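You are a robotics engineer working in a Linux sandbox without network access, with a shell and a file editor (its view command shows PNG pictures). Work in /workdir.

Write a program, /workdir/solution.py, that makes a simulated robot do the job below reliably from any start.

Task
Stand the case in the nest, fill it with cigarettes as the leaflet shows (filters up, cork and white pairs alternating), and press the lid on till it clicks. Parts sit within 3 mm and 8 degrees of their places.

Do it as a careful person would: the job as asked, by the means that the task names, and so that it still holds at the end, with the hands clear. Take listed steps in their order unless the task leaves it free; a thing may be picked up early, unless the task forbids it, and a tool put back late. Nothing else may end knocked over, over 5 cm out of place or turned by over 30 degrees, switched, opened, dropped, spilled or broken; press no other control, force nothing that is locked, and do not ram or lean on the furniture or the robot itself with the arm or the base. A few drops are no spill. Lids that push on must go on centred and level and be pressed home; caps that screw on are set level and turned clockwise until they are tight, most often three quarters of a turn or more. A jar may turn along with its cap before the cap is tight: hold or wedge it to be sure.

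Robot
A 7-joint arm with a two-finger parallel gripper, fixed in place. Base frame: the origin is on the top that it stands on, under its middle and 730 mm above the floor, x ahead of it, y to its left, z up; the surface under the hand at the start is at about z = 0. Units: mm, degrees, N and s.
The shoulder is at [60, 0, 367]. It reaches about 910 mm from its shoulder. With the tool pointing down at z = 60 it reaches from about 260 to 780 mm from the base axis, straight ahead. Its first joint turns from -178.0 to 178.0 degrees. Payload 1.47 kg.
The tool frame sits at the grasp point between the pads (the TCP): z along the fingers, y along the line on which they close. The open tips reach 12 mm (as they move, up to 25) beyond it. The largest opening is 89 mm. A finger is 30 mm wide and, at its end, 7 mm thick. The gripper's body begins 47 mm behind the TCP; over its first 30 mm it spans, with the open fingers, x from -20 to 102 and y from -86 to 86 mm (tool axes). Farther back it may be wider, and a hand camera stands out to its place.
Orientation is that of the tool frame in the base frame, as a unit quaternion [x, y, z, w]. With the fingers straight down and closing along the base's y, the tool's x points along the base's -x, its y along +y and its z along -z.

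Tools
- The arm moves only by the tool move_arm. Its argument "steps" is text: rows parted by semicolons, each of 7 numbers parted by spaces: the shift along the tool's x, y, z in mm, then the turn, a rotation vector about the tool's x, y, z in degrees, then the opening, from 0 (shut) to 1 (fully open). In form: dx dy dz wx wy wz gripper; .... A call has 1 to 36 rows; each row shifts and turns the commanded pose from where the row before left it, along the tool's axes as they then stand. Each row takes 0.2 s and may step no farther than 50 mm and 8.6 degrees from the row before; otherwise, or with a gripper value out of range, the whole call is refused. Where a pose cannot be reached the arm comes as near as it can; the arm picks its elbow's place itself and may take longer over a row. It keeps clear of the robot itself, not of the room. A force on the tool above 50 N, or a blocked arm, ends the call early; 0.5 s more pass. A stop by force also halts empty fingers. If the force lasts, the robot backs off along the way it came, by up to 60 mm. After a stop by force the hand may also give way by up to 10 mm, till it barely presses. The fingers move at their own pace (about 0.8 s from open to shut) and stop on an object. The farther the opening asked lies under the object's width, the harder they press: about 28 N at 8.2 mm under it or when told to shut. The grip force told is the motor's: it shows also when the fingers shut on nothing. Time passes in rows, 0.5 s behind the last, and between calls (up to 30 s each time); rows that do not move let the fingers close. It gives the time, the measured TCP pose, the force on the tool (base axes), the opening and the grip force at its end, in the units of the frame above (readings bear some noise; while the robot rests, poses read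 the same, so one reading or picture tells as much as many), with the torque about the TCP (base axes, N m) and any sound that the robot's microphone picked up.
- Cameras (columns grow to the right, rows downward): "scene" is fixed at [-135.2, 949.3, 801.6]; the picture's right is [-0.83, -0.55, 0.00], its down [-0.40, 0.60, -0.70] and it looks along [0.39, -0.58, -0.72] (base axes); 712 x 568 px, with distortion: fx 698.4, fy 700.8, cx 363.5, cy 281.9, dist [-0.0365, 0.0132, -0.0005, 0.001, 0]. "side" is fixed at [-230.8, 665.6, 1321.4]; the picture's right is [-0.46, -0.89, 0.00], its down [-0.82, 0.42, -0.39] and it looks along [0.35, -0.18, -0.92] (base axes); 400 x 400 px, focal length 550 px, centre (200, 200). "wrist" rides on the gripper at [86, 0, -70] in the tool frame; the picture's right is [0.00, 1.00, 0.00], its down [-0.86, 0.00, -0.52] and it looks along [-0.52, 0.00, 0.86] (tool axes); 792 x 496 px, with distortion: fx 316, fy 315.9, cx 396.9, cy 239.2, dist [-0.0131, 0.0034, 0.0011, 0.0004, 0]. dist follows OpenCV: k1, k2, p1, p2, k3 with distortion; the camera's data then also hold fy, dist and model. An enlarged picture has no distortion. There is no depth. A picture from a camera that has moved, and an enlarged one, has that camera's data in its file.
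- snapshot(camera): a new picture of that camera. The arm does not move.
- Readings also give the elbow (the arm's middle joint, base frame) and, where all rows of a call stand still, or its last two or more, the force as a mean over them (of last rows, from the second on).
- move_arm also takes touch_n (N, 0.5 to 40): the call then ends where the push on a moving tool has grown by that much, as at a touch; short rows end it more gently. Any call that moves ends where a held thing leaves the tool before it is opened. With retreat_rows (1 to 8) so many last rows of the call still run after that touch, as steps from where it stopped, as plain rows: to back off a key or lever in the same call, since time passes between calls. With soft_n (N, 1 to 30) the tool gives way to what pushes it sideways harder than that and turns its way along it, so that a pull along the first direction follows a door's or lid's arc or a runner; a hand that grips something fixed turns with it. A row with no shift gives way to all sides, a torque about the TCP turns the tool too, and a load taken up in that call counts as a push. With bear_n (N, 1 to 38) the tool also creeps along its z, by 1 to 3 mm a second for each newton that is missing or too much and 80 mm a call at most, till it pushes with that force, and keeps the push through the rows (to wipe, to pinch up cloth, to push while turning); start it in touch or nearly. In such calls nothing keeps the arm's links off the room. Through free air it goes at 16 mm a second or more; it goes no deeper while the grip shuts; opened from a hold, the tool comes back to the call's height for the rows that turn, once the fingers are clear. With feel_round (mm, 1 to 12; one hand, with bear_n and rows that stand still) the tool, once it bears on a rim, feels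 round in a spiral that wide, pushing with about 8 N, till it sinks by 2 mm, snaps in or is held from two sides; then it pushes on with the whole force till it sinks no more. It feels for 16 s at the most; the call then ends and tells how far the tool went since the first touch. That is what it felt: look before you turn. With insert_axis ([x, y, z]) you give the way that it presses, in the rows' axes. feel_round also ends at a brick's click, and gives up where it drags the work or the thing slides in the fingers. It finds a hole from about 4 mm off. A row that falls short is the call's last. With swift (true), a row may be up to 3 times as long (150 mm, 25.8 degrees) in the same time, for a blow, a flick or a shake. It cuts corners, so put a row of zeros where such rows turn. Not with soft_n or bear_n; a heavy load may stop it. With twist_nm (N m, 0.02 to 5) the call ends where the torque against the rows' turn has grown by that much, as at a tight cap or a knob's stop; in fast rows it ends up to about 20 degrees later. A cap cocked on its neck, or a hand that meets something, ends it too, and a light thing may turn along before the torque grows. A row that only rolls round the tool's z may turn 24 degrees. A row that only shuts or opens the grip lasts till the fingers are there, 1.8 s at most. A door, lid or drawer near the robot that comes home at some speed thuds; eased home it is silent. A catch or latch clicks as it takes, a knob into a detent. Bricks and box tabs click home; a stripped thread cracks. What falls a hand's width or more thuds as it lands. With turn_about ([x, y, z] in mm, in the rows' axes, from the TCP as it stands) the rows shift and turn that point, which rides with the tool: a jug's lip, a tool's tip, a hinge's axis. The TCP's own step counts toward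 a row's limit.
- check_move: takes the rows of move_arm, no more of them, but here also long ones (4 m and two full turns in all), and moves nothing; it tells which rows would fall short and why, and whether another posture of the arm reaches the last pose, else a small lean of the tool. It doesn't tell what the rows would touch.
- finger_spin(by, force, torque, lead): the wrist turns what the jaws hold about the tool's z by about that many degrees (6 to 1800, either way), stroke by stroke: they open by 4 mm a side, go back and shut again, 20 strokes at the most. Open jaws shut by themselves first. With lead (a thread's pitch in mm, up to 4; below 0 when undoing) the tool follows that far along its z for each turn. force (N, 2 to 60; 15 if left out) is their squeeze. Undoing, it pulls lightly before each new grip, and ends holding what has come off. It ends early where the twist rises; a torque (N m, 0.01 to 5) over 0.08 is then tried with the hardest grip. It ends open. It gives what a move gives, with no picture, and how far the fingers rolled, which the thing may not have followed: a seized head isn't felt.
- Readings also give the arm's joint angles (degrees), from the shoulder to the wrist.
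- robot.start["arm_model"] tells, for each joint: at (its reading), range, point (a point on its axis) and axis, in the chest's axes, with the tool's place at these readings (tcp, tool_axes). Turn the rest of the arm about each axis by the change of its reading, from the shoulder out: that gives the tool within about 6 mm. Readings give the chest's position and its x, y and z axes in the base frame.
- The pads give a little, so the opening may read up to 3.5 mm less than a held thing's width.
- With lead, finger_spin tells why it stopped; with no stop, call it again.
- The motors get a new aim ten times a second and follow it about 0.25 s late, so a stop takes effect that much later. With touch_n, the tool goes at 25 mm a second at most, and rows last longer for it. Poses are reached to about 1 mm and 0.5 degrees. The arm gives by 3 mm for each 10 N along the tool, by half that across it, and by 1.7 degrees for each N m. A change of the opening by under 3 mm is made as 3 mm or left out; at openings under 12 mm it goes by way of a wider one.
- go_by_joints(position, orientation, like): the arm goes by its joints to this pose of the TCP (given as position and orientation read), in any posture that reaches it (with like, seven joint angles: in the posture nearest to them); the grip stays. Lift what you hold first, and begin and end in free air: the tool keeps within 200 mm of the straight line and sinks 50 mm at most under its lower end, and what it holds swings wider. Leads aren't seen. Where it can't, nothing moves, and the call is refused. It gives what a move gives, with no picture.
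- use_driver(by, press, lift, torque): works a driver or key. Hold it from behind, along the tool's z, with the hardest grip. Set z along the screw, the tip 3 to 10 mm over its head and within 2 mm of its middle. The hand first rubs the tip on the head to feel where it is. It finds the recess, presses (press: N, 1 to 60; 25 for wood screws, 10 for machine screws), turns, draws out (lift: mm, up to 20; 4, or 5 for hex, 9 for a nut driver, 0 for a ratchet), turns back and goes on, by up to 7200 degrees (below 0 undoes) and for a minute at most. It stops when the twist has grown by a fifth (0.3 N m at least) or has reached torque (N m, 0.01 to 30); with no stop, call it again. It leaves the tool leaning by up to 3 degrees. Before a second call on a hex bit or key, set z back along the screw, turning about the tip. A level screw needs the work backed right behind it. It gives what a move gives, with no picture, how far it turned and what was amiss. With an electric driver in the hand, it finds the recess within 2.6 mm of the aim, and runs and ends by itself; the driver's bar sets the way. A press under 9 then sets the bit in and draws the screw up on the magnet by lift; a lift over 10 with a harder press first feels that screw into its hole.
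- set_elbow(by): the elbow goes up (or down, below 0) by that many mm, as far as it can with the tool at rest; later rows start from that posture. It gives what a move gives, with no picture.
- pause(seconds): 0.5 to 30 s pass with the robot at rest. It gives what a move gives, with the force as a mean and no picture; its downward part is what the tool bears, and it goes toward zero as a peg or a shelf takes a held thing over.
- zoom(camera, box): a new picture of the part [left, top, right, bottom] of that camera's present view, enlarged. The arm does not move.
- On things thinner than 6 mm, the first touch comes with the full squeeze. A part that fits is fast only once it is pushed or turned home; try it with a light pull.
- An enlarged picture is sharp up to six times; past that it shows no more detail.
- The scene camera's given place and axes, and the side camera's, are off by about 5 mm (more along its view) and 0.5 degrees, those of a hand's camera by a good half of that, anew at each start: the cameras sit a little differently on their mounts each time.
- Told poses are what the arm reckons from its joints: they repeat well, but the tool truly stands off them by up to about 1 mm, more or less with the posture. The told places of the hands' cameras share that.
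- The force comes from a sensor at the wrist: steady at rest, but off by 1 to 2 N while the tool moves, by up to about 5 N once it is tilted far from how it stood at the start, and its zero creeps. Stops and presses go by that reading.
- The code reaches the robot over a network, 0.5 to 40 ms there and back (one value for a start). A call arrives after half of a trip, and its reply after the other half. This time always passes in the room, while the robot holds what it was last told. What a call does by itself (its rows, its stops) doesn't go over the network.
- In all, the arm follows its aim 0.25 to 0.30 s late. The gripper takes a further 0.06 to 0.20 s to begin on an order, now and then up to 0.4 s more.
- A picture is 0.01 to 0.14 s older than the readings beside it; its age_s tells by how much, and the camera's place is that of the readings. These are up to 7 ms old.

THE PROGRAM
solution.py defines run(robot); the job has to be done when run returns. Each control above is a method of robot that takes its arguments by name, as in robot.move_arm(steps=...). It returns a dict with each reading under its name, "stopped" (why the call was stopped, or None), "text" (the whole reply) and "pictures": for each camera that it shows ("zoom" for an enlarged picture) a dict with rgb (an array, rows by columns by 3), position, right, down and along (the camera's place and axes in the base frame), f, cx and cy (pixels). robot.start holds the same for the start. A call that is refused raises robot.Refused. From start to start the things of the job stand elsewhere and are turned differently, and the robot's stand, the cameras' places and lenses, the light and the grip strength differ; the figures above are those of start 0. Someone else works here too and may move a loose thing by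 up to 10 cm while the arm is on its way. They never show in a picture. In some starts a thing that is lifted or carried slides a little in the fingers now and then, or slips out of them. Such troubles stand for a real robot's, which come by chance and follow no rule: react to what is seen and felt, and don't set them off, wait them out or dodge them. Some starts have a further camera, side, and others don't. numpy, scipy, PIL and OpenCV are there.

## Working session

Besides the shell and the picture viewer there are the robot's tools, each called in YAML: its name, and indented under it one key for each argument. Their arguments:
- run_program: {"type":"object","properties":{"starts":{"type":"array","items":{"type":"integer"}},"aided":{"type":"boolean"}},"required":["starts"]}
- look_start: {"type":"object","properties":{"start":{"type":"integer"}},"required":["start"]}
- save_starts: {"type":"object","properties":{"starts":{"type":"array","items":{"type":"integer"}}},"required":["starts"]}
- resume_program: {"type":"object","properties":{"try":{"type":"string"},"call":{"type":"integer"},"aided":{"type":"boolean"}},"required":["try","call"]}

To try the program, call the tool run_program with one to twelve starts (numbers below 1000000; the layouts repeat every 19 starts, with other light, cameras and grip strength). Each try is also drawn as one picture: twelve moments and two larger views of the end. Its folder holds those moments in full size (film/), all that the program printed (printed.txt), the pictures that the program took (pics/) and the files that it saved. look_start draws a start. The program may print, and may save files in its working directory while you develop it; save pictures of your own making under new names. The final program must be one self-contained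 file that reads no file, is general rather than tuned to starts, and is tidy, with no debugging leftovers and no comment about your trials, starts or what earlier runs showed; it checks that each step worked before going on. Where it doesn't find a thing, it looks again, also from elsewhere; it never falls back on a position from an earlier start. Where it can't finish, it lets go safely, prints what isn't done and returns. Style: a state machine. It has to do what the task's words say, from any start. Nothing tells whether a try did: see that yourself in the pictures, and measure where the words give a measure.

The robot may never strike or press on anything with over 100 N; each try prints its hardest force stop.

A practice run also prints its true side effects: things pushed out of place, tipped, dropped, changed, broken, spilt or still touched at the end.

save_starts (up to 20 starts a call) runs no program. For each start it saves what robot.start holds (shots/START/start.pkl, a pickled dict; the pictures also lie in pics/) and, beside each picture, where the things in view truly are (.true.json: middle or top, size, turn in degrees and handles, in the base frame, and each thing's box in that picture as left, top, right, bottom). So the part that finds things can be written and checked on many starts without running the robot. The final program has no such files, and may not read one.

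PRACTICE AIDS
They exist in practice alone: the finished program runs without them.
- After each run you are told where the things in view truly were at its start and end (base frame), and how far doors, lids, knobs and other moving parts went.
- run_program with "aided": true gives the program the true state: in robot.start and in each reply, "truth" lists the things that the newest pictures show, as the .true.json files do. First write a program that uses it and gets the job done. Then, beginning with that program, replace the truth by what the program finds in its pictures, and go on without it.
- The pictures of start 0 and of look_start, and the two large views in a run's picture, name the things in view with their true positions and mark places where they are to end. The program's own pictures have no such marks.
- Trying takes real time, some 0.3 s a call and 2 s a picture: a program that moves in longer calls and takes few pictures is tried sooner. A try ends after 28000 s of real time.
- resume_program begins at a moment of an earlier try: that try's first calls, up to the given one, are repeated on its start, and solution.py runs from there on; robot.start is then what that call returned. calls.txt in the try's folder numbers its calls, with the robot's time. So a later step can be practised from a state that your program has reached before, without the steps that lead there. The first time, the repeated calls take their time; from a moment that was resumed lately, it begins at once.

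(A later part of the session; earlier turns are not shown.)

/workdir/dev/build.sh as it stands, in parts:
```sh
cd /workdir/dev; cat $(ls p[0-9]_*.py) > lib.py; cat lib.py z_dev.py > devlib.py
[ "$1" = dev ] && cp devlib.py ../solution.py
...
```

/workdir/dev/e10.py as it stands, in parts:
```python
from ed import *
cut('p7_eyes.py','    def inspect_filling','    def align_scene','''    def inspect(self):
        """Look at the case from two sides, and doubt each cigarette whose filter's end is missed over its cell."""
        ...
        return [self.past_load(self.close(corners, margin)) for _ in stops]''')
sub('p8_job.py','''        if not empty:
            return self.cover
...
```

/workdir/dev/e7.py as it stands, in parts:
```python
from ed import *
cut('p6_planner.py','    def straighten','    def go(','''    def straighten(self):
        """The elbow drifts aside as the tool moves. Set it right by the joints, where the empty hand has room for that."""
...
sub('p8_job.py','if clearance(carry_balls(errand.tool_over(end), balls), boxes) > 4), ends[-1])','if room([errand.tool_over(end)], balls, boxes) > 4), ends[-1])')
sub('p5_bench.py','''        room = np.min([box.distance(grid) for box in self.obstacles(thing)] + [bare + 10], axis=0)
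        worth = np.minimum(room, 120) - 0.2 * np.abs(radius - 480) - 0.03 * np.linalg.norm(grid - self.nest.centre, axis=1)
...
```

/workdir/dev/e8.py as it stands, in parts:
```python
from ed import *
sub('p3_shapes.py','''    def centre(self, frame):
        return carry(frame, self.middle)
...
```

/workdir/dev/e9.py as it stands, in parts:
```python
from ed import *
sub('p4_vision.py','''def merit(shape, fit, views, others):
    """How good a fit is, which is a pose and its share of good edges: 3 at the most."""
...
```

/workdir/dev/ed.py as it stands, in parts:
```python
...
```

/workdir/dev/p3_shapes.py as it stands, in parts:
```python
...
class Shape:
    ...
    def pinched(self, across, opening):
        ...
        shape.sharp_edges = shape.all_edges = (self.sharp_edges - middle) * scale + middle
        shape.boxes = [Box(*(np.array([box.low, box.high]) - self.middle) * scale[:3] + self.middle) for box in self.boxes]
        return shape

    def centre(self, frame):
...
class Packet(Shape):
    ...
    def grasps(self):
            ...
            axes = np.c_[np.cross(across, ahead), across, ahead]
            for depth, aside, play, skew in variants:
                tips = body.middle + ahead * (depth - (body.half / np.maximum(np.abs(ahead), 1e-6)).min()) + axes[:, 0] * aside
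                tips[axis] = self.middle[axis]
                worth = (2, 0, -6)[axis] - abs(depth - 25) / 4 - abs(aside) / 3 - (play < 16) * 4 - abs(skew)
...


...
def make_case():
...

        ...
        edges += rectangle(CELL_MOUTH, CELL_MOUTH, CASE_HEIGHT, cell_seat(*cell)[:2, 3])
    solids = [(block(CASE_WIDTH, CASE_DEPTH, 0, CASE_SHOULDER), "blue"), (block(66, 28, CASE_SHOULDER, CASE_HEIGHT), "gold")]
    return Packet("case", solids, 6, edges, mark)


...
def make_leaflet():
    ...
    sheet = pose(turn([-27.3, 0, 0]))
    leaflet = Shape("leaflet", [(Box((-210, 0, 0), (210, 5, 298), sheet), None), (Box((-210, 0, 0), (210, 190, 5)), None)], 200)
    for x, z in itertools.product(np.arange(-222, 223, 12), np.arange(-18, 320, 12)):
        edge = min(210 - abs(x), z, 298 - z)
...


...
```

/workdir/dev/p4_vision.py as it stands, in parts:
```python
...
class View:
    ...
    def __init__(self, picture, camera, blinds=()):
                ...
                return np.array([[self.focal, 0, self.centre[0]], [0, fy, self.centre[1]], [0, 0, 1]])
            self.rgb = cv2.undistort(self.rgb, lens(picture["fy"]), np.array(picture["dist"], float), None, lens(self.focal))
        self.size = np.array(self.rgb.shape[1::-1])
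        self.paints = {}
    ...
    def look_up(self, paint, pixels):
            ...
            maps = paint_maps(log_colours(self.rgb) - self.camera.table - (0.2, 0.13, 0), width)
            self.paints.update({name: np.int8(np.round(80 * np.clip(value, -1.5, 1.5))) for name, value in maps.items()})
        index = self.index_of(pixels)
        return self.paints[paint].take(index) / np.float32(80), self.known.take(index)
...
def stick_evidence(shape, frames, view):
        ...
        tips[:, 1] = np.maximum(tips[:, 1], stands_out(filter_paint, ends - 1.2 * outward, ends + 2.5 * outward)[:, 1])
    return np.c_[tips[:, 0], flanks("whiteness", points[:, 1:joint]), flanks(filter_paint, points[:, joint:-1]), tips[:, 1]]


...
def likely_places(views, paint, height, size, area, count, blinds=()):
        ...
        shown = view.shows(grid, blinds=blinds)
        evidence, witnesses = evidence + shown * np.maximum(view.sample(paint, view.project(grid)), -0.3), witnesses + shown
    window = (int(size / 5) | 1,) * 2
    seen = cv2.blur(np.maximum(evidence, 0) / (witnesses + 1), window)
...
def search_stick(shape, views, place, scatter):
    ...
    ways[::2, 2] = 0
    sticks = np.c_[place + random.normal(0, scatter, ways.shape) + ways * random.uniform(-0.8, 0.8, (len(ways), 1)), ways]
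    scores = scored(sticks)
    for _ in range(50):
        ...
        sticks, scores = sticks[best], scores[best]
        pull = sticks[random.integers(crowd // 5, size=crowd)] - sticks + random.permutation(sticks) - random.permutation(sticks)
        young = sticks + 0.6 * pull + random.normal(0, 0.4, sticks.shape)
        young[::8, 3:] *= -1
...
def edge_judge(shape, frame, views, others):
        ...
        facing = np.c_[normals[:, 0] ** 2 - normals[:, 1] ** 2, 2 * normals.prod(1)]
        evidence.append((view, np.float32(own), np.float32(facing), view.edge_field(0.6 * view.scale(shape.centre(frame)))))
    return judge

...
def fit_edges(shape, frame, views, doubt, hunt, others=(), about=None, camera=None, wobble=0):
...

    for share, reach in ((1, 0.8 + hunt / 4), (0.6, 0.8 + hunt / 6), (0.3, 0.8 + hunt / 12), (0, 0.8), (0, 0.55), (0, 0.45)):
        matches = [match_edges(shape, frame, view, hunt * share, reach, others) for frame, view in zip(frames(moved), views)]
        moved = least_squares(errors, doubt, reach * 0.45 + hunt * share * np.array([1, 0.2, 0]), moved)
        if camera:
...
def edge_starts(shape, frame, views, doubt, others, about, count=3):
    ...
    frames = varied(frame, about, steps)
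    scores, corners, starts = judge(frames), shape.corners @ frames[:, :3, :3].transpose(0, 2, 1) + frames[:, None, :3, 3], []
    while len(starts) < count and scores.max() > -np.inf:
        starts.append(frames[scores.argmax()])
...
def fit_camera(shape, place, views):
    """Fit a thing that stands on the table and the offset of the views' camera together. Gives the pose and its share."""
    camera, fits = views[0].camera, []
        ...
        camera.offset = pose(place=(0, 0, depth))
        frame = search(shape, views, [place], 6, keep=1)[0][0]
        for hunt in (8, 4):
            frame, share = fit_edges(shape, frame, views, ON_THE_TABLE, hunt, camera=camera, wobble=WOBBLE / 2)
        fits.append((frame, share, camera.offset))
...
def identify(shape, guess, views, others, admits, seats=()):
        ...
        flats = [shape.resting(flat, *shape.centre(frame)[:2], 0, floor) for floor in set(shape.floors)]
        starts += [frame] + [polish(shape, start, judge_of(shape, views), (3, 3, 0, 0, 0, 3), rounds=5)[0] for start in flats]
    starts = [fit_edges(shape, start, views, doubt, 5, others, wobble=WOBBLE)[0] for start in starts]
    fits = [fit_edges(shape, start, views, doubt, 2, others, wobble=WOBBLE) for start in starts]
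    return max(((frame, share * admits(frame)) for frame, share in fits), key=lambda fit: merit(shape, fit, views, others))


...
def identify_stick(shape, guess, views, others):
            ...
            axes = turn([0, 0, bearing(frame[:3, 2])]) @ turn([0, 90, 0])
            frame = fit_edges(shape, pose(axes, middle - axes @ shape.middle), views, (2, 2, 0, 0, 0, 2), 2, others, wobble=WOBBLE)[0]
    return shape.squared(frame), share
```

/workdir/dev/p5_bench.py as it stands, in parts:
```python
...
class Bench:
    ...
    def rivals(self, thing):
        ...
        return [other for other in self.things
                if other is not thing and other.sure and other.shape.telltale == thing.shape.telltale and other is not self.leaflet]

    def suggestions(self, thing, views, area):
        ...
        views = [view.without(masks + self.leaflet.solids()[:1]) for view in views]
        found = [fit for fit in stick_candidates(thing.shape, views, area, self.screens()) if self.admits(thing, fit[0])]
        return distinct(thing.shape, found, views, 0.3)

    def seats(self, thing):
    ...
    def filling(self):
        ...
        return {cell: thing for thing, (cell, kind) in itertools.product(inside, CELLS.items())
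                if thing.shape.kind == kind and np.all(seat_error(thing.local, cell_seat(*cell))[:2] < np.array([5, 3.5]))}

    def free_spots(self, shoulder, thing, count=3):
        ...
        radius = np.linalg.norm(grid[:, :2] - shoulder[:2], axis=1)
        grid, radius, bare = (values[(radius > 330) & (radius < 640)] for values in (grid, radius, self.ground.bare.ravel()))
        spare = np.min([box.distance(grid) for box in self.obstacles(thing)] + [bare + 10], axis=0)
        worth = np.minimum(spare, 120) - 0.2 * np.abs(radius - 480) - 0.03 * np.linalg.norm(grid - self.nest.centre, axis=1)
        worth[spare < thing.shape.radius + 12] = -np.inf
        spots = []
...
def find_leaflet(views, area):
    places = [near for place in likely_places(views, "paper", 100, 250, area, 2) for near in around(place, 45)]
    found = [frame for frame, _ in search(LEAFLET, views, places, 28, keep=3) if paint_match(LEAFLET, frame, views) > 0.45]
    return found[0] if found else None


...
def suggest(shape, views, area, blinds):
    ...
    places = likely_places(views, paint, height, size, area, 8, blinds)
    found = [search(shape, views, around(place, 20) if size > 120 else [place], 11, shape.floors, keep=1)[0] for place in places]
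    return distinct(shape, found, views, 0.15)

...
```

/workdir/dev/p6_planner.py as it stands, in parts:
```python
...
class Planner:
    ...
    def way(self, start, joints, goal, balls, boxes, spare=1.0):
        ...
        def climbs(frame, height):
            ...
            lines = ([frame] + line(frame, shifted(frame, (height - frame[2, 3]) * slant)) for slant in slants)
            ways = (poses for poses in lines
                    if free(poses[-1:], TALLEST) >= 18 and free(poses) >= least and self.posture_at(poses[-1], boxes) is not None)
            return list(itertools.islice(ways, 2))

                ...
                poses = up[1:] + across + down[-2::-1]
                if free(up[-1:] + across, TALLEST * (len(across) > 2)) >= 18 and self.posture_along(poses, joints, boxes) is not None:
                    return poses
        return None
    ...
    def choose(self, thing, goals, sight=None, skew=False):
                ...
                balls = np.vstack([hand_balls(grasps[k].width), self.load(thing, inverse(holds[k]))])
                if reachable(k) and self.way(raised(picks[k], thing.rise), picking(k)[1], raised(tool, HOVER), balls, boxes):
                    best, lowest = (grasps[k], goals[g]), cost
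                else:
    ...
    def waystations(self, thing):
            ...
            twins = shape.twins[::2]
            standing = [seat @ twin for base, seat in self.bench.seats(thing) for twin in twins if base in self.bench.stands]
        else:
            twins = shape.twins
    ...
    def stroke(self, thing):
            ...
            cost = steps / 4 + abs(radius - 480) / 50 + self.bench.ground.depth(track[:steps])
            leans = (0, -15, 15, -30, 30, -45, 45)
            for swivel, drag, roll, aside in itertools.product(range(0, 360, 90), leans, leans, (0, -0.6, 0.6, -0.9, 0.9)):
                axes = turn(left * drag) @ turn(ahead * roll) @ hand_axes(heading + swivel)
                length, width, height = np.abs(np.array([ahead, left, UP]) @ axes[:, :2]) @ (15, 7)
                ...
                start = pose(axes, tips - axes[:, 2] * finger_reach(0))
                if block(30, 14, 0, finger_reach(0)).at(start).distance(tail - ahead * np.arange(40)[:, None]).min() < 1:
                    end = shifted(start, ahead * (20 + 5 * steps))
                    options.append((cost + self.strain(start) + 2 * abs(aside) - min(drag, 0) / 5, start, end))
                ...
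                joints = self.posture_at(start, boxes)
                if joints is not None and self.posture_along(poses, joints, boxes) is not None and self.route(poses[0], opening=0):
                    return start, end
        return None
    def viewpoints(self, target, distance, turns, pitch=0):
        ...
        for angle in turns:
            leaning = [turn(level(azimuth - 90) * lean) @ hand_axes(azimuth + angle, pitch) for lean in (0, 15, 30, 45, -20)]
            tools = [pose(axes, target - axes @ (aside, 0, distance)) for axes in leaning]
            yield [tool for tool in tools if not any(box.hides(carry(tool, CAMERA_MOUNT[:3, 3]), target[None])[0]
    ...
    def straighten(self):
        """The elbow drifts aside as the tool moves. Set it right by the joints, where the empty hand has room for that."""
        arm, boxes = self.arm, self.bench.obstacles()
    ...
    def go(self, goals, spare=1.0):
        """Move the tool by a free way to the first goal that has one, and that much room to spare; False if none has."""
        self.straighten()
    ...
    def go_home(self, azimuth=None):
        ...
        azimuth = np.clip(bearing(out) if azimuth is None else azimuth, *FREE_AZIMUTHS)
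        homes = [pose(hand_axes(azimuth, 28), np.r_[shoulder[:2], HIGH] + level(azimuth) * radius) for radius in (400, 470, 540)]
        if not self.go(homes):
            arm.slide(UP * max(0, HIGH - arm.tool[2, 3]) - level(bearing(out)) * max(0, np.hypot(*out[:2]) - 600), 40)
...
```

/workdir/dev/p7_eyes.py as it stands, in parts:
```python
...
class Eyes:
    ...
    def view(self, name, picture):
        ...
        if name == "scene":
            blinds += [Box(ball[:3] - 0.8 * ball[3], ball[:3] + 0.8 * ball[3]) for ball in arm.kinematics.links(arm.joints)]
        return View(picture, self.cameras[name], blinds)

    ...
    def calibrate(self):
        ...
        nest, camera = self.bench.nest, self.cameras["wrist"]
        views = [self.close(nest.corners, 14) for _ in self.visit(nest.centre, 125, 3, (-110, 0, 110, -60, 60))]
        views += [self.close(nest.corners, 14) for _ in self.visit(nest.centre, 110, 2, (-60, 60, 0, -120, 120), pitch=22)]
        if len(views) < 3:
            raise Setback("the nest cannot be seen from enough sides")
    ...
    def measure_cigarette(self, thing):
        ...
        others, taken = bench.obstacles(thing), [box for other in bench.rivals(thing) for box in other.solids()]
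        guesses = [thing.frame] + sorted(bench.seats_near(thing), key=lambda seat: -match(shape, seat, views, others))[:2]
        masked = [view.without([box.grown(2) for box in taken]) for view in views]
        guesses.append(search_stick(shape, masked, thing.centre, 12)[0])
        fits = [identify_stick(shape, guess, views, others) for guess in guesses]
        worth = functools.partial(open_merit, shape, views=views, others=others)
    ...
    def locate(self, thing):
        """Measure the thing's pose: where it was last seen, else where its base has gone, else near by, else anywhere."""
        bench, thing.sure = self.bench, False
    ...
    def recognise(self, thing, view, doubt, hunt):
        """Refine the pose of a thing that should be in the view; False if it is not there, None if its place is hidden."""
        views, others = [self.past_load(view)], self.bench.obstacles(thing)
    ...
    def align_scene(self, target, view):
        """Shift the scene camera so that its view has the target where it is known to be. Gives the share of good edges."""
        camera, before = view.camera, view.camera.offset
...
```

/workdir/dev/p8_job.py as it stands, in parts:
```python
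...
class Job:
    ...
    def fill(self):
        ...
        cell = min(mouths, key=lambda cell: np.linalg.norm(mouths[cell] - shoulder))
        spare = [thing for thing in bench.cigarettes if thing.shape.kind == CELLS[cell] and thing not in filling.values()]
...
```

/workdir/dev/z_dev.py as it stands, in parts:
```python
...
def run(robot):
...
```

```bash
cd /workdir/dev; mkdir -p old/r25; cp p[0-9]_*.py old/r25/; python - <<'E'
from ed import *
f='p3_shapes.py'
sub(f,'''        shape.boxes = [Box(*(np.array([box.low, box.high]) - self.middle) * scale[:3] + self.middle) for box in self.boxes]
''','''        shape.boxes = [Box(*(np.array([box.low, box.high]) - self.middle) * scale[:3] + self.middle)
                       for box in self.boxes]
''')
sub(f,'''            for depth, aside, play, skew in variants:
                tips = body.middle + ahead * (depth - (body.half / np.maximum(np.abs(ahead), 1e-6)).min()) + axes[:, 0] * aside
''','''            surface = body.middle - ahead * (body.half / np.maximum(np.abs(ahead), 1e-6)).min()
            for depth, aside, play, skew in variants:
                tips = surface + ahead * depth + axes[:, 0] * aside
''')
sub(f,'''"blue"), (block(66, 28,''','''"blue"),
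              (block(66, 28,''')
sub(f,'''    leaflet = Shape("leaflet", [(Box((-210, 0, 0), (210, 5, 298), sheet), None), (Box((-210, 0, 0), (210, 190, 5)), None)], 200)
''','''    solids = [(Box((-210, 0, 0), (210, 5, 298), sheet), None), (Box((-210, 0, 0), (210, 190, 5)), None)]
    leaflet = Shape("leaflet", solids, 200)
''')
f='p4_vision.py'
sub(f,'''            self.rgb = cv2.undistort(self.rgb, lens(picture["fy"]), np.array(picture["dist"], float), None, lens(self.focal))
''','''            distortion = np.array(picture["dist"], float)
            self.rgb = cv2.undistort(self.rgb, lens(picture["fy"]), distortion, None, lens(self.focal))
''')
sub(f,'''            self.paints.update({name: np.int8(np.round(80 * np.clip(value, -1.5, 1.5))) for name, value in maps.items()})
''','''            for name, value in maps.items():
                self.paints[name] = np.int8(np.round(80 * np.clip(value, -1.5, 1.5)))
''')
sub(f,'''    return np.c_[tips[:, 0], flanks("whiteness", points[:, 1:joint]), flanks(filter_paint, points[:, joint:-1]), tips[:, 1]]
''','''    sides = flanks("whiteness", points[:, 1:joint]), flanks(filter_paint, points[:, joint:-1])
    return np.column_stack([tips[:, 0], *sides, tips[:, 1]])
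''')
sub(f,'''        evidence, witnesses = evidence + shown * np.maximum(view.sample(paint, view.project(grid)), -0.3), witnesses + shown
''','''        evidence = evidence + shown * np.maximum(view.sample(paint, view.project(grid)), -0.3)
        witnesses = witnesses + shown
''')
sub(f,'''    sticks = np.c_[place + random.normal(0, scatter, ways.shape) + ways * random.uniform(-0.8, 0.8, (len(ways), 1)), ways]
''','''    middles = place + random.normal(0, scatter, ways.shape) + ways * random.uniform(-0.8, 0.8, (len(ways), 1))
    sticks = np.c_[middles, ways]
''')
sub(f,'''        pull = sticks[random.integers(crowd // 5, size=crowd)] - sticks + random.permutation(sticks) - random.permutation(sticks)
''','''        leaders = sticks[random.integers(crowd // 5, size=crowd)]
        pull = leaders - sticks + random.permutation(sticks) - random.permutation(sticks)
''')
sub(f,'''        evidence.append((view, np.float32(own), np.float32(facing), view.edge_field(0.6 * view.scale(shape.centre(frame)))))
''','''        field = view.edge_field(0.6 * view.scale(shape.centre(frame)))
        evidence.append((view, np.float32(own), np.float32(facing), field))
''')
sub(f,'''    for share, reach in ((1, 0.8 + hunt / 4), (0.6, 0.8 + hunt / 6), (0.3, 0.8 + hunt / 12), (0, 0.8), (0, 0.55), (0, 0.45)):
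        matches = [match_edges(shape, frame, view, hunt * share, reach, others) for frame, view in zip(frames(moved), views)]
''','''    rounds = (1, 0.8 + hunt / 4), (0.6, 0.8 + hunt / 6), (0.3, 0.8 + hunt / 12), (0, 0.8), (0, 0.55), (0, 0.45)
    for share, reach in rounds:
        matches = [match_edges(shape, guess, view, hunt * share, reach, others)
                   for guess, view in zip(frames(moved), views)]
''')
sub(f,'''    scores, corners, starts = judge(frames), shape.corners @ frames[:, :3, :3].transpose(0, 2, 1) + frames[:, None, :3, 3], []
''','''    corners = shape.corners @ frames[:, :3, :3].transpose(0, 2, 1) + frames[:, None, :3, 3]
    scores, starts = judge(frames), []
''')
sub(f,'''"""Fit a thing that stands on the table and the offset of the views' camera together. Gives the pose and its share."""''','''"""Fit a thing on the table and the offset of the views' camera together. Gives the pose and its share."""''')
sub(f,'''        starts += [frame] + [polish(shape, start, judge_of(shape, views), (3, 3, 0, 0, 0, 3), rounds=5)[0] for start in flats]
''','''        starts.append(frame)
        starts += [polish(shape, start, judge_of(shape, views), (3, 3, 0, 0, 0, 3), rounds=5)[0] for start in flats]
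''')
sub(f,'''    return max(((frame, share * admits(frame)) for frame, share in fits), key=lambda fit: merit(shape, fit, views, others))
''','''    fits = [(frame, share * admits(frame)) for frame, share in fits]
    return max(fits, key=lambda fit: merit(shape, fit, views, others))
''')
sub(f,'''            frame = fit_edges(shape, pose(axes, middle - axes @ shape.middle), views, (2, 2, 0, 0, 0, 2), 2, others, wobble=WOBBLE)[0]
''','''            lying = pose(axes, middle - axes @ shape.middle)
            frame = fit_edges(shape, lying, views, (2, 2, 0, 0, 0, 2), 2, others, wobble=WOBBLE)[0]
''')
f='p5_bench.py'
sub(f,'''if other is not thing and other.sure and other.shape.telltale == thing.shape.telltale and other is not self.leaflet]''','''if other not in (thing, self.leaflet) and other.sure and other.shape.telltale == thing.shape.telltale]''')
sub(f,'''        found = [fit for fit in stick_candidates(thing.shape, views, area, self.screens()) if self.admits(thing, fit[0])]
        return distinct(thing.shape, found, views, 0.3)
''','''        found = stick_candidates(thing.shape, views, area, self.screens())
        return distinct(thing.shape, [fit for fit in found if self.admits(thing, fit[0])], views, 0.3)
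''')
sub(f,'''np.all(seat_error(thing.local, cell_seat(*cell))[:2] < np.array([5, 3.5]))}''','''np.less(seat_error(thing.local, cell_seat(*cell))[:2], (5, 3.5)).all()}''')
sub(f,'''        grid, radius, bare = (values[(radius > 330) & (radius < 640)] for values in (grid, radius, self.ground.bare.ravel()))
''','''        handy = (radius > 330) & (radius < 640)
        grid, radius, bare = grid[handy], radius[handy], self.ground.bare.ravel()[handy]
''')
sub(f,'''        worth = np.minimum(spare, 120) - 0.2 * np.abs(radius - 480) - 0.03 * np.linalg.norm(grid - self.nest.centre, axis=1)
''','''        detour = np.linalg.norm(grid - self.nest.centre, axis=1)
        worth = np.minimum(spare, 120) - 0.2 * np.abs(radius - 480) - 0.03 * detour
''')
sub(f,'''    found = [frame for frame, _ in search(LEAFLET, views, places, 28, keep=3) if paint_match(LEAFLET, frame, views) > 0.45]
    return found[0] if found else None
''','''    found = search(LEAFLET, views, places, 28, keep=3)
    return next((frame for frame, _ in found if paint_match(LEAFLET, frame, views) > 0.45), None)
''')
sub(f,'''keep=1)[0] for place in places]
    return distinct''','''keep=1)[0]
             for place in places]
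    return distinct''')
f='p6_planner.py'
sub(f,'''            ways = (poses for poses in lines
                    if free(poses[-1:], TALLEST) >= 18 and free(poses) >= least and self.posture_at(poses[-1], boxes) is not None)
''','''            ways = (poses for poses in lines if free(poses[-1:], TALLEST) >= 18 and free(poses) >= least
                    and self.posture_at(poses[-1], boxes) is not None)
''')
sub(f,'''                if free(up[-1:] + across, TALLEST * (len(across) > 2)) >= 18 and self.posture_along(poses, joints, boxes) is not None:
''','''                clear = free(up[-1:] + across, TALLEST * (len(across) > 2)) >= 18
                if clear and self.posture_along(poses, joints, boxes) is not None:
''')
sub(f,'''                if reachable(k) and self.way(raised(picks[k], thing.rise), picking(k)[1], raised(tool, HOVER), balls, boxes):
''','''                lifted = raised(picks[k], thing.rise)
                if reachable(k) and self.way(lifted, picking(k)[1], raised(tool, HOVER), balls, boxes):
''')
sub(f,'''            standing = [seat @ twin for base, seat in self.bench.seats(thing) for twin in twins if base in self.bench.stands]
''','''            slots = [seat for base, seat in self.bench.seats(thing) if base in self.bench.stands]
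            standing = [slot @ twin for slot in slots for twin in twins]
''')
sub(f,'''            leans = (0, -15, 15, -30, 30, -45, 45)
            for swivel, drag, roll, aside in itertools.product(range(0, 360, 90), leans, leans, (0, -0.6, 0.6, -0.9, 0.9)):
''','''            leans, asides = (0, -15, 15, -30, 30, -45, 45), (0, -0.6, 0.6, -0.9, 0.9)
            for swivel, drag, roll, aside in itertools.product(range(0, 360, 90), leans, leans, asides):
''')
sub(f,'''                if block(30, 14, 0, finger_reach(0)).at(start).distance(tail - ahead * np.arange(40)[:, None]).min() < 1:
''','''                fingers = block(30, 14, 0, finger_reach(0)).at(start)
                if fingers.distance(tail - ahead * np.arange(40)[:, None]).min() < 1:
''')
sub(f,'''                if joints is not None and self.posture_along(poses, joints, boxes) is not None and self.route(poses[0], opening=0):
''','''                feasible = joints is not None and self.posture_along(poses, joints, boxes) is not None
                if feasible and self.route(poses[0], opening=0):
''')
sub(f,'''            leaning = [turn(level(azimuth - 90) * lean) @ hand_axes(azimuth + angle, pitch) for lean in (0, 15, 30, 45, -20)]
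''','''            upright = hand_axes(azimuth + angle, pitch)
            leaning = [turn(level(azimuth - 90) * lean) @ upright for lean in (0, 15, 30, 45, -20)]
''')
sub(f,'''Set it right by the joints, where the empty hand has room for that."""''','''Set it right by the joints, where the empty hand has room."""''')
sub(f,'''"""Move the tool by a free way to the first goal that has one, and that much room to spare; False if none has."""''','''"""Take the tool to the first goal that has a free way and that much room to spare; False if none has."""''')
sub(f,'''level(azimuth) * radius) for radius in (400, 470, 540)]''','''level(azimuth) * radius)
                 for radius in (400, 470, 540)]''')
f='p7_eyes.py'
sub(f,'''            blinds += [Box(ball[:3] - 0.8 * ball[3], ball[:3] + 0.8 * ball[3]) for ball in arm.kinematics.links(arm.joints)]
''','''            links = arm.kinematics.links(arm.joints)
            blinds += [Box(ball[:3] - 0.8 * ball[3], ball[:3] + 0.8 * ball[3]) for ball in links]
''')
sub(f,'''        views = [self.close(nest.corners, 14) for _ in self.visit(nest.centre, 125, 3, (-110, 0, 110, -60, 60))]
        views += [self.close(nest.corners, 14) for _ in self.visit(nest.centre, 110, 2, (-60, 60, 0, -120, 120), pitch=22)]
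''','''        stops = itertools.chain(self.visit(nest.centre, 125, 3, (-110, 0, 110, -60, 60)),
                                self.visit(nest.centre, 110, 2, (-60, 60, 0, -120, 120), pitch=22))
        views = [self.close(nest.corners, 14) for _ in stops]
''')
sub(f,'''        guesses = [thing.frame] + sorted(bench.seats_near(thing), key=lambda seat: -match(shape, seat, views, others))[:2]
        masked = [view.without([box.grown(2) for box in taken]) for view in views]
        guesses.append(search_stick(shape, masked, thing.centre, 12)[0])
''','''        seats = sorted(bench.seats_near(thing), key=lambda seat: -match(shape, seat, views, others))
        masked = [view.without([box.grown(2) for box in taken]) for view in views]
        guesses = [thing.frame, *seats[:2], search_stick(shape, masked, thing.centre, 12)[0]]
''')
sub(f,'''"""Measure the thing's pose: where it was last seen, else where its base has gone, else near by, else anywhere."""''','''"""Find the thing: where it was last seen, else where its base has gone, else near by, else anywhere."""''')
sub(f,'''"""Refine the pose of a thing that should be in the view; False if it is not there, None if its place is hidden."""''','''"""Refine the pose of a thing that should be in the view; False if it is not there, None if it is hidden."""''')
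sub(f,'''"""Shift the scene camera so that its view has the target where it is known to be. Gives the share of good edges."""''','''"""Shift the scene camera so that it sees the target where that is. Gives the share of good edges."""''')
f='p8_job.py'
sub(f,'''        spare = [thing for thing in bench.cigarettes if thing.shape.kind == CELLS[cell] and thing not in filling.values()]
''','''        spare = [thing for thing in bench.cigarettes
                 if thing.shape.kind == CELLS[cell] and thing not in filling.values()]
''')
E
sh build.sh; awk 'length>120{print FILENAME":"FNR": "$0}' p[0-9]_*.py; python t_plan.py 0 3 1 2>&1 | tail -8
```

```text
0 11 11
1 11 12(1/10s)
2 11 13
[(('c', 1), 6), (('l', 1), 4), (('l', 2), 1), (('l', 3), 1)]
```

```bash
cd /workdir/dev; python - <<'E'
from ed import *
sub('z_dev.py','def print(*a):','''SHIFTS=True   # falsify beliefs, as if someone had moved a thing
_fetch=Job.fetch
def fetch(s):
    if SHIFTS:
        rnd=CTX.setdefault('rnd2',np.random.default_rng(int(s.robot.start['pictures']['scene']['rgb'].sum())+1))
        n=CTX['fetches']=CTX.get('fetches',0)+1
        plan=CTX.setdefault('shifts',{1:rnd.choice(['nest','thing']),int(rnd.integers(3,8)):'base',int(rnd.integers(9,14)):rnd.choice(['nest','base'])})
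        what=plan.get(n); t={'nest':s.bench.nest,'thing':s.errand.thing,'base':s.errand.thing.base or s.errand.thing}.get(what)
        if t:
            for _ in range(200):
                by=level(rnd.uniform(0,360))*rnd.uniform(15,100); c=t.centre
                f=shifted(pose(place=c)@flat_pose(0,0,0,rnd.uniform(-15,15))@pose(place=-c)@t.frame,by)
                pts=carry(f,np.vstack([b.skin(15) for b in t.shape.boxes]))
                if all(b.distance(pts).min()>3 for b in s.bench.obstacles(*s.bench.pack(t))): t.frame=f; log('PRINT SHIFT',t.shape.name,by); break
    return _fetch(s)
Job.fetch=fetch
def print(*a):''')
E
sh build.sh dev
```

```text
(no output)
```

run_program:
  starts: [95,96,97,98,99,100,101,102]
  aided: true

```text
start 95: the program ran to its end; ended at 620 s after 391 calls; force stops 0; side effects: none; picture: runs/026_start95/film.png
truly, at the start (base frame, mm): packing nest middle [264.0, 480.0, 18.0], turned -153.0 degrees; cigarette case middle [237.0, 216.0, 47.0], turned -38.0 degrees; cork-tipped cigarette middle [225.0, 730.0, 61.0], turned 90.0 degrees; cork-tipped cigarette middle [225.0, 675.0, 61.0], turned 90.0 degrees; cork-tipped cigarette middle [225.0, 620.0, 61.0], turned 90.0 degrees; cork-tipped cigarette middle [305.0, 730.0, 61.0], turned 90.0 degrees; cork-tipped cigarette middle [305.0, 675.0, 61.0], turned 90.0 degrees; cork-tipped cigarette middle [305.0, 620.0, 61.0], turned 90.0 degrees; white-tipped cigarette middle [305.0, 275.0, 61.0], turned 90.0 degrees; white-tipped cigarette middle [305.0, 225.0, 61.0], turned 90.0 degrees; white-tipped cigarette middle [305.0, 175.0, 61.0], turned 90.0 degrees; white-tipped cigarette middle [305.0, 125.0, 61.0], turned 90.0 degrees; case lid middle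 [380.0, 94.0, 18.0], turned -85.0 degrees
truly, at the end (base frame, mm): packing nest middle [264.0, 480.0, 18.0], turned -153.0 degrees; cigarette case middle [264.0, 480.0, 50.0], turned 27.0 degrees; cork-tipped cigarette middle [289.0, 485.0, 68.0], turned 86.0 degrees; cork-tipped cigarette middle [267.0, 474.0, 68.0], turned 87.0 degrees; cork-tipped cigarette middle [244.0, 463.0, 68.0], turned 87.0 degrees; cork-tipped cigarette middle [284.0, 496.0, 68.0], turned 86.0 degrees; cork-tipped cigarette middle [262.0, 485.0, 68.0], turned 87.0 degrees; cork-tipped cigarette middle [239.0, 473.0, 68.0], turned 172.0 degrees; white-tipped cigarette middle [273.0, 490.0, 68.0], turned 114.0 degrees; white-tipped cigarette middle [278.0, 479.0, 68.0], turned 114.0 degrees; white-tipped cigarette middle [251.0, 479.0, 68.0], turned 135.0 degrees; white-tipped cigarette middle [256.0, 468.0, 68.0], turned -168.0 degrees; case lid middle [264.0, 480.0, 98.0], turned -153.0 degrees; case leaflet middle [534.0, 347.0, 133.0], turned -88.0 degrees; cork tip stand middle [265.0, 675.0, 23.0], turned -90.0 degrees; white tip stand middle [265.0, 200.0, 23.0], turned -90.0 degrees
deliver: the nest is not where it was seen
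fetch: the cork cigarette is not where it was seen
deliver: the thing slipped out of the fingers
fetch: the white cigarette is not where it was seen
Done: the case is filled and shut.
calls 392 cpu 97 mem 254

start 96: the program ran to its end; ended at 571 s after 375 calls; force stops 0; side effects: none; picture: runs/026_start96/film.png
truly, at the start (base frame, mm): packing nest middle [235.0, 339.0, 18.0], turned 83.0 degrees; cigarette case middle [269.0, 160.0, 47.0], turned -79.0 degrees; cork-tipped cigarette middle [218.0, 614.0, 61.0], turned 93.0 degrees; cork-tipped cigarette middle [220.0, 559.0, 61.0], turned 93.0 degrees; cork-tipped cigarette middle [223.0, 504.0, 61.0], turned 93.0 degrees; cork-tipped cigarette middle [298.0, 618.0, 61.0], turned 93.0 degrees; cork-tipped cigarette middle [300.0, 563.0, 61.0], turned 93.0 degrees; cork-tipped cigarette middle [303.0, 508.0, 61.0], turned 93.0 degrees; white-tipped cigarette middle [355.0, 131.0, 61.0], turned 75.0 degrees; white-tipped cigarette middle [342.0, 83.0, 61.0], turned 75.0 degrees; white-tipped cigarette middle [330.0, 35.0, 61.0], turned 75.0 degrees; white-tipped cigarette middle [317.0, -14.0, 61.0], turned 75.0 degrees; case lid middle [390.0, 0.0, 24.0], turned -49.0 degrees; white tip stand middle [297.0, 69.0, 23.0], turned -105.0 degrees; case leaflet middle [563.0, 319.0, 133.0], turned -89.0 degrees; filter flannel middle [375.0, -153.0, 20.0], its own corners [[363.0, -158.0, 1.0], [298.0, -240.0, 10.0], [328.0, -241.0, 41.0], [498.0, -91.0, 1.0]], 26% lying open
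truly, at the end (base frame, mm): packing nest middle [235.0, 339.0, 18.0], turned 83.0 degrees; cigarette case middle [236.0, 339.0, 50.0], turned -97.0 degrees; cork-tipped cigarette middle [233.0, 365.0, 68.0], turned 101.0 degrees; cork-tipped cigarette middle [230.0, 341.0, 68.0], turned 84.0 degrees; cork-tipped cigarette middle [228.0, 315.0, 68.0], turned 83.0 degrees; cork-tipped cigarette middle [246.0, 364.0, 68.0], turned 98.0 degrees; cork-tipped cigarette middle [242.0, 339.0, 68.0], turned 100.0 degrees; cork-tipped cigarette middle [239.0, 314.0, 68.0], turned 84.0 degrees; white-tipped cigarette middle [243.0, 351.0, 68.0], turned 98.0 degrees; white-tipped cigarette middle [231.0, 352.0, 68.0], turned 114.0 degrees; white-tipped cigarette middle [240.0, 326.0, 68.0], turned 128.0 degrees; white-tipped cigarette middle [229.0, 327.0, 68.0], turned 142.0 degrees; case lid middle [236.0, 339.0, 98.0], turned -97.0 degrees; cork tip stand middle [260.0, 560.0, 23.0], turned -87.0 degrees; case leaflet middle [563.0, 319.0, 133.0], turned -89.0 degrees; white tip stand middle [298.0, 69.0, 23.0], turned -105.0 degrees
deliver: the nest is not where it was seen
fetch: the cork cigarette is not where it was seen
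deliver: the case is not where it was seen
Done: the case is filled and shut.
calls 376 cpu 90 mem 251

start 97: the program ran to its end; ended at 683 s after 411 calls; force stops 0; side effects: none; picture: runs/026_start97/film.png
truly, at the start (base frame, mm): packing nest middle [456.0, 121.0, 18.0], turned -79.0 degrees; cigarette case middle [279.0, -61.0, 47.0], turned -157.0 degrees; cork-tipped cigarette middle [675.0, 357.0, 61.0], turned 45.0 degrees; cork-tipped cigarette middle [636.0, 318.0, 61.0], turned 45.0 degrees; cork-tipped cigarette middle [597.0, 279.0, 61.0], turned 45.0 degrees; cork-tipped cigarette middle [732.0, 301.0, 61.0], turned 45.0 degrees; cork-tipped cigarette middle [693.0, 262.0, 61.0], turned 45.0 degrees; cork-tipped cigarette middle [654.0, 223.0, 61.0], turned 45.0 degrees; white-tipped cigarette middle [410.0, -21.0, 61.0], turned 45.0 degrees; white-tipped cigarette middle [375.0, -57.0, 61.0], turned 45.0 degrees; white-tipped cigarette middle [339.0, -92.0, 61.0], turned 45.0 degrees; white-tipped cigarette middle [304.0, -127.0, 61.0], turned 45.0 degrees; case lid middle [396.0, -136.0, 24.0], turned 19.0 degrees; white tip stand middle [329.0, -46.0, 23.0], turned -135.0 degrees; case leaflet middle [705.0, -70.0, 133.0], turned -132.0 degrees; filter flannel middle [228.0, -302.0, 20.0], its own corners [[216.0, -297.0, 1.0], [112.0, -309.0, 10.0], [132.0, -331.0, 41.0], [358.0, -346.0, 1.0]], 26% lying open
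truly, at the end (base frame, mm): packing nest middle [456.0, 121.0, 18.0], turned -79.0 degrees; cigarette case middle [456.0, 122.0, 50.0], turned 101.0 degrees; cork-tipped cigarette middle [445.0, 145.0, 68.0], turned 7.0 degrees; cork-tipped cigarette middle [450.0, 121.0, 68.0], turned 27.0 degrees; cork-tipped cigarette middle [455.0, 96.0, 68.0], turned 28.0 degrees; cork-tipped cigarette middle [457.0, 148.0, 68.0], turned 39.0 degrees; cork-tipped cigarette middle [462.0, 124.0, 68.0], turned 27.0 degrees; cork-tipped cigarette middle [468.0, 99.0, 68.0], turned 43.0 degrees; white-tipped cigarette middle [460.0, 136.0, 68.0], turned 70.0 degrees; white-tipped cigarette middle [447.0, 133.0, 68.0], turned 90.0 degrees; white-tipped cigarette middle [465.0, 111.0, 68.0], turned 76.0 degrees; white-tipped cigarette middle [452.0, 109.0, 68.0], turned 85.0 degrees; case lid middle [456.0, 122.0, 98.0], turned -78.0 degrees; white tip stand middle [329.0, -46.0, 23.0], turned -135.0 degrees; case leaflet middle [705.0, -70.0, 133.0], turned -132.0 degrees; cork tip stand middle [663.0, 291.0, 23.0], turned -134.0 degrees
fetch: the case is not where it was seen
fetch: the cork cigarette is not where it was seen
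fill: the cork cigarette is not to be found
deliver: the case is not where it was seen
Done: the case is filled and shut.
calls 412 cpu 125 mem 262

start 98: the program ran to its end; ended at 639 s after 392 calls; force stops 0; side effects: none; picture: runs/026_start98/film.png
truly, at the start (base frame, mm): packing nest middle [225.0, 371.0, 18.0], turned 95.0 degrees; cigarette case middle [308.0, 724.0, 47.0], turned 3.0 degrees; cork-tipped cigarette middle [325.0, 120.0, 61.0], turned -90.0 degrees; cork-tipped cigarette middle [325.0, 175.0, 61.0], turned -90.0 degrees; cork-tipped cigarette middle [325.0, 230.0, 61.0], turned -90.0 degrees; cork-tipped cigarette middle [245.0, 120.0, 61.0], turned -90.0 degrees; cork-tipped cigarette middle [245.0, 175.0, 61.0], turned -90.0 degrees; cork-tipped cigarette middle [245.0, 230.0, 61.0], turned -90.0 degrees; white-tipped cigarette middle [249.0, 576.0, 61.0], turned -88.0 degrees; white-tipped cigarette middle [247.0, 626.0, 61.0], turned -88.0 degrees; white-tipped cigarette middle [245.0, 676.0, 61.0], turned -88.0 degrees; white-tipped cigarette middle [243.0, 726.0, 61.0], turned -88.0 degrees; case lid middle [382.0, 612.0, 25.0], turned 79.0 degrees; case leaflet middle [4.0, 440.0, 133.0], turned 95.0 degrees; cork tip stand middle [285.0, 175.0, 23.0], turned 90.0 degrees; white tip stand middle [286.0, 653.0, 23.0], turned 92.0 degrees
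truly, at the end (base frame, mm): packing nest middle [225.0, 371.0, 18.0], turned 95.0 degrees; cigarette case middle [225.0, 372.0, 50.0], turned -85.0 degrees; cork-tipped cigarette middle [219.0, 371.0, 68.0], turned -54.0 degrees; cork-tipped cigarette middle [222.0, 346.0, 68.0], turned -54.0 degrees; cork-tipped cigarette middle [233.0, 348.0, 68.0], turned -69.0 degrees; cork-tipped cigarette middle [216.0, 396.0, 68.0], turned -54.0 degrees; cork-tipped cigarette middle [230.0, 398.0, 68.0], turned -69.0 degrees; cork-tipped cigarette middle [232.0, 372.0, 68.0], turned -70.0 degrees; white-tipped cigarette middle [218.0, 384.0, 68.0], turned -99.0 degrees; white-tipped cigarette middle [231.0, 385.0, 68.0], turned -97.0 degrees; white-tipped cigarette middle [220.0, 359.0, 68.0], turned -100.0 degrees; white-tipped cigarette middle [233.0, 360.0, 68.0], turned -100.0 degrees; case lid middle [225.0, 372.0, 98.0], turned -85.0 degrees; case leaflet middle [4.0, 440.0, 133.0], turned 95.0 degrees; cork tip stand middle [285.0, 175.0, 23.0], turned 90.0 degrees; white tip stand middle [286.0, 653.0, 23.0], turned 92.0 degrees
fetch: the case is not where it was seen
fetch: the cork cigarette is not where it was seen
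deliver: the case is not where it was seen
fetch: the fingers met something on their way to the lid
Done: the case is filled and shut.
calls 393 cpu 105 mem 279

start 99: the program ran to its end; ended at 582 s after 374 calls; force stops 0; side effects: none; picture: runs/026_start99/film.png
truly, at the start (base frame, mm): packing nest middle [216.0, 423.0, 18.0], turned 44.0 degrees; cigarette case middle [190.0, 193.0, 47.0], turned -56.0 degrees; cork-tipped cigarette middle [225.0, 730.0, 61.0], turned 90.0 degrees; cork-tipped cigarette middle [225.0, 675.0, 61.0], turned 90.0 degrees; cork-tipped cigarette middle [225.0, 620.0, 61.0], turned 90.0 degrees; cork-tipped cigarette middle [305.0, 730.0, 61.0], turned 90.0 degrees; cork-tipped cigarette middle [305.0, 675.0, 61.0], turned 90.0 degrees; cork-tipped cigarette middle [305.0, 620.0, 61.0], turned 90.0 degrees; white-tipped cigarette middle [305.0, 275.0, 61.0], turned 90.0 degrees; white-tipped cigarette middle [305.0, 225.0, 61.0], turned 90.0 degrees; white-tipped cigarette middle [305.0, 175.0, 61.0], turned 90.0 degrees; white-tipped cigarette middle [305.0, 125.0, 61.0], turned 90.0 degrees; case lid middle [342.0, 76.0, 24.0], turned -163.0 degrees; white tip stand middle [265.0, 200.0, 23.0], turned -90.0 degrees; cork tip stand middle [265.0, 675.0, 23.0], turned -90.0 degrees
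truly, at the end (base frame, mm): packing nest middle [216.0, 423.0, 18.0], turned 44.0 degrees; cigarette case middle [216.0, 424.0, 50.0], turned 45.0 degrees; white-tipped cigarette middle [229.0, 428.0, 68.0], turned 117.0 degrees; white-tipped cigarette middle [202.0, 420.0, 68.0], turned 140.0 degrees; white-tipped cigarette middle [211.0, 411.0, 68.0], turned 164.0 degrees; case lid middle [216.0, 424.0, 98.0], turned 45.0 degrees; white tip stand middle [265.0, 200.0, 23.0], turned -90.0 degrees; case leaflet middle [545.0, 387.0, 133.0], turned -87.0 degrees; cork tip stand middle [265.0, 675.0, 23.0], turned -90.0 degrees
deliver: the nest is not where it was seen
fetch: the cork cigarette is not where it was seen
fetch: the lid is not where it was seen
deliver: the case is not where it was seen
Done: the case is filled and shut.
calls 375 cpu 91 mem 263

start 100: the program ran to its end; ended at 1400 s after 712 calls; force stops 0; side effects: none; picture: runs/026_start100/film.png
truly, at the start (base frame, mm): packing nest middle [504.0, 165.0, 18.0], turned -13.0 degrees; cigarette case middle [365.0, -145.0, 18.0], turned 17.0 degrees; cork-tipped cigarette middle [672.0, 413.0, 61.0], turned 42.0 degrees; cork-tipped cigarette middle [631.0, 377.0, 61.0], turned 42.0 degrees; cork-tipped cigarette middle [590.0, 340.0, 61.0], turned 42.0 degrees; cork-tipped cigarette middle [725.0, 353.0, 61.0], turned 42.0 degrees; cork-tipped cigarette middle [684.0, 317.0, 61.0], turned 42.0 degrees; cork-tipped cigarette middle [643.0, 281.0, 61.0], turned 42.0 degrees; white-tipped cigarette middle [424.0, 41.0, 61.0], turned 38.0 degrees; white-tipped cigarette middle [384.0, 11.0, 61.0], turned 38.0 degrees; white-tipped cigarette middle [345.0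, -20.0, 61.0], turned 38.0 degrees; white-tipped cigarette middle [305.0, -50.0, 61.0], turned 38.0 degrees; case lid middle [344.0, 54.0, 29.0], turned -107.0 degrees; white tip stand middle [340.0, 27.0, 23.0], turned -142.0 degrees; case leaflet middle [701.0, -5.0, 133.0], turned -136.0 degrees; cork tip stand middle [658.0, 347.0, 23.0], turned -138.0 degrees
truly, at the end (base frame, mm): packing nest middle [504.0, 165.0, 18.0], turned -13.0 degrees; cigarette case middle [504.0, 164.0, 50.0], turned 167.0 degrees; cork-tipped cigarette middle [479.0, 162.0, 68.0], turned -2.0 degrees; cork-tipped cigarette middle [504.0, 157.0, 68.0], turned 34.0 degrees; cork-tipped cigarette middle [527.0, 151.0, 68.0], turned 31.0 degrees; cork-tipped cigarette middle [725.0, 354.0, 61.0], turned 42.0 degrees; cork-tipped cigarette middle [506.0, 170.0, 68.0], turned 6.0 degrees; cork-tipped cigarette middle [530.0, 164.0, 68.0], turned 36.0 degrees; white-tipped cigarette middle [424.0, 41.0, 61.0], turned 38.0 degrees; white-tipped cigarette middle [384.0, 11.0, 61.0], turned 38.0 degrees; white-tipped cigarette middle [345.0, -20.0, 61.0], turned 38.0 degrees; white-tipped cigarette middle [305.0, -50.0, 61.0], turned 38.0 degrees; case lid middle [344.0, 54.0, 29.0], turned -107.0 degrees; filter flannel middle [228.0, -231.0, 20.0], its own corners [[216.0, -227.0, 1.0], [112.0, -239.0, 10.0], [132.0, -261.0, 41.0], [358.0, -275.0, 1.0]], 26% lying open
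fetch: the case is not where it was seen
fetch: the cork cigarette is not where it was seen
fetch: the cork cigarette is not where it was seen
fetch: the cork cigarette is not where it was seen
fill: the cork cigarette is not to be found
fill: the cork cigarette is not to be found
shove: the cork cigarette cannot be taken
fetch: the cork cigarette is not where it was seen
fill: the cork cigarette is not to be found
shove: the cork cigarette cannot be taken
shove: the cork cigarette cannot be taken
fill: the cork cigarette is not to be found
shove: the cork cigarette cannot be taken
shove: the cork cigarette cannot be taken
shove: the cork cigarette cannot be taken
shove: the cork cigarette cannot be taken
fill: the cork cigarette is not to be found
fill: the cork cigarette is not to be found
Not done: 5 of the cells have no cigarette of their kind; the lid has not clicked home
calls 713 cpu 417 mem 267

start 101: the program ran to its end; ended at 571 s after 361 calls; force stops 0; side effects: none; picture: runs/026_start101/film.png
truly, at the start (base frame, mm): packing nest middle [555.0, 98.0, 18.0], turned -125.0 degrees; cigarette case middle [506.0, -9.0, 23.0], turned 121.0 degrees; cork-tipped cigarette middle [683.0, 354.0, 61.0], turned 40.0 degrees; cork-tipped cigarette middle [641.0, 318.0, 61.0], turned 40.0 degrees; cork-tipped cigarette middle [599.0, 283.0, 61.0], turned 40.0 degrees; cork-tipped cigarette middle [734.0, 293.0, 61.0], turned 40.0 degrees; cork-tipped cigarette middle [692.0, 257.0, 61.0], turned 40.0 degrees; cork-tipped cigarette middle [650.0, 222.0, 61.0], turned 40.0 degrees; white-tipped cigarette middle [420.0, -43.0, 61.0], turned 37.0 degrees; white-tipped cigarette middle [380.0, -73.0, 61.0], turned 37.0 degrees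; white-tipped cigarette middle [340.0, -103.0, 61.0], turned 37.0 degrees; white-tipped cigarette middle [300.0, -133.0, 61.0], turned 37.0 degrees; case lid middle [369.0, -162.0, 24.0], turned 76.0 degrees; filter flannel middle [228.0, -302.0, 20.0], its own corners [[216.0, -297.0, 1.0], [112.0, -309.0, 10.0], [132.0, -331.0, 41.0], [358.0, -346.0, 1.0]], 26% lying open; white tip stand middle [336.0, -56.0, 23.0], turned -143.0 degrees; case leaflet middle [709.0, -51.0, 133.0], turned -133.0 degrees
truly, at the end (base frame, mm): packing nest middle [555.0, 98.0, 18.0], turned -125.0 degrees; cigarette case middle [555.0, 98.0, 50.0], turned 54.0 degrees; cork-tipped cigarette middle [565.0, 121.0, 68.0], turned 25.0 degrees; cork-tipped cigarette middle [550.0, 100.0, 68.0], turned 26.0 degrees; cork-tipped cigarette middle [535.0, 80.0, 68.0], turned 24.0 degrees; cork-tipped cigarette middle [575.0, 114.0, 68.0], turned 25.0 degrees; cork-tipped cigarette middle [560.0, 95.0, 68.0], turned 27.0 degrees; cork-tipped cigarette middle [546.0, 73.0, 68.0], turned -6.0 degrees; white-tipped cigarette middle [567.0, 104.0, 68.0], turned 51.0 degrees; white-tipped cigarette middle [557.0, 111.0, 68.0], turned 51.0 degrees; white-tipped cigarette middle [552.0, 84.0, 68.0], turned 73.0 degrees; white-tipped cigarette middle [543.0, 91.0, 68.0], turned 88.0 degrees; case lid middle [555.0, 98.0, 98.0], turned 54.0 degrees; case leaflet middle [709.0, -51.0, 133.0], turned -133.0 degrees; cork tip stand middle [667.0, 288.0, 23.0], turned -140.0 degrees; white tip stand middle [336.0, -56.0, 23.0], turned -143.0 degrees
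deliver: the nest is not where it was seen
fetch: the cork cigarette is not where it was seen
deliver: the case is not where it was seen
Done: the case is filled and shut.
calls 362 cpu 87 mem 252

start 102: the program ran to its end; ended at 673 s after 432 calls; force stops 0; side effects: none; picture: runs/026_start102/film.png
truly, at the start (base frame, mm): packing nest middle [269.0, 354.0, 18.0], turned -39.0 degrees; cigarette case middle [217.0, 72.0, 47.0], turned -155.0 degrees; cork-tipped cigarette middle [231.0, 621.0, 61.0], turned 86.0 degrees; cork-tipped cigarette middle [228.0, 566.0, 61.0], turned 86.0 degrees; cork-tipped cigarette middle [224.0, 511.0, 61.0], turned 86.0 degrees; cork-tipped cigarette middle [311.0, 615.0, 61.0], turned 86.0 degrees; cork-tipped cigarette middle [307.0, 560.0, 61.0], turned 86.0 degrees; cork-tipped cigarette middle [304.0, 505.0, 61.0], turned 86.0 degrees; white-tipped cigarette middle [328.0, 166.0, 61.0], turned 82.0 degrees; white-tipped cigarette middle [320.0, 117.0, 61.0], turned 82.0 degrees; white-tipped cigarette middle [313.0, 67.0, 61.0], turned 82.0 degrees; white-tipped cigarette middle [306.0, 18.0, 61.0], turned 82.0 degrees; case lid middle [376.0, 36.0, 24.0], turned -47.0 degrees; case leaflet middle [549.0, 255.0, 133.0], turned -92.0 degrees; white tip stand middle [277.0, 98.0, 23.0], turned -98.0 degrees; filter flannel middle [375.0, -153.0, 20.0], its own corners [[363.0, -158.0, 1.0], [298.0, -240.0, 10.0], [328.0, -241.0, 41.0], [498.0, -91.0, 1.0]], 26% lying open
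truly, at the end (base frame, mm): packing nest middle [269.0, 354.0, 18.0], turned -39.0 degrees; cigarette case middle [269.0, 354.0, 50.0], turned -39.0 degrees; cork-tipped cigarette middle [246.0, 364.0, 68.0], turned 82.0 degrees; cork-tipped cigarette middle [265.0, 349.0, 68.0], turned 82.0 degrees; cork-tipped cigarette middle [285.0, 332.0, 68.0], turned 66.0 degrees; cork-tipped cigarette middle [254.0, 375.0, 68.0], turned 114.0 degrees; cork-tipped cigarette middle [273.0, 358.0, 68.0], turned 81.0 degrees; cork-tipped cigarette middle [293.0, 342.0, 68.0], turned 66.0 degrees; white-tipped cigarette middle [264.0, 367.0, 68.0], turned 112.0 degrees; white-tipped cigarette middle [256.0, 356.0, 68.0], turned 126.0 degrees; white-tipped cigarette middle [282.0, 351.0, 68.0], turned 112.0 degrees; white-tipped cigarette middle [275.0, 340.0, 68.0], turned 126.0 degrees; case lid middle [269.0, 354.0, 98.0], turned -39.0 degrees; cork tip stand middle [267.0, 563.0, 23.0], turned -94.0 degrees; case leaflet middle [549.0, 255.0, 133.0], turned -92.0 degrees; white tip stand middle [277.0, 98.0, 23.0], turned -98.0 degrees
deliver: the nest is not where it was seen
fetch: the cork cigarette is not where it was seen
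fill: the cork cigarette is not to be found
fetch: the lid is not where it was seen
Done: the case is filled and shut.
calls 433 cpu 125 mem 255
```

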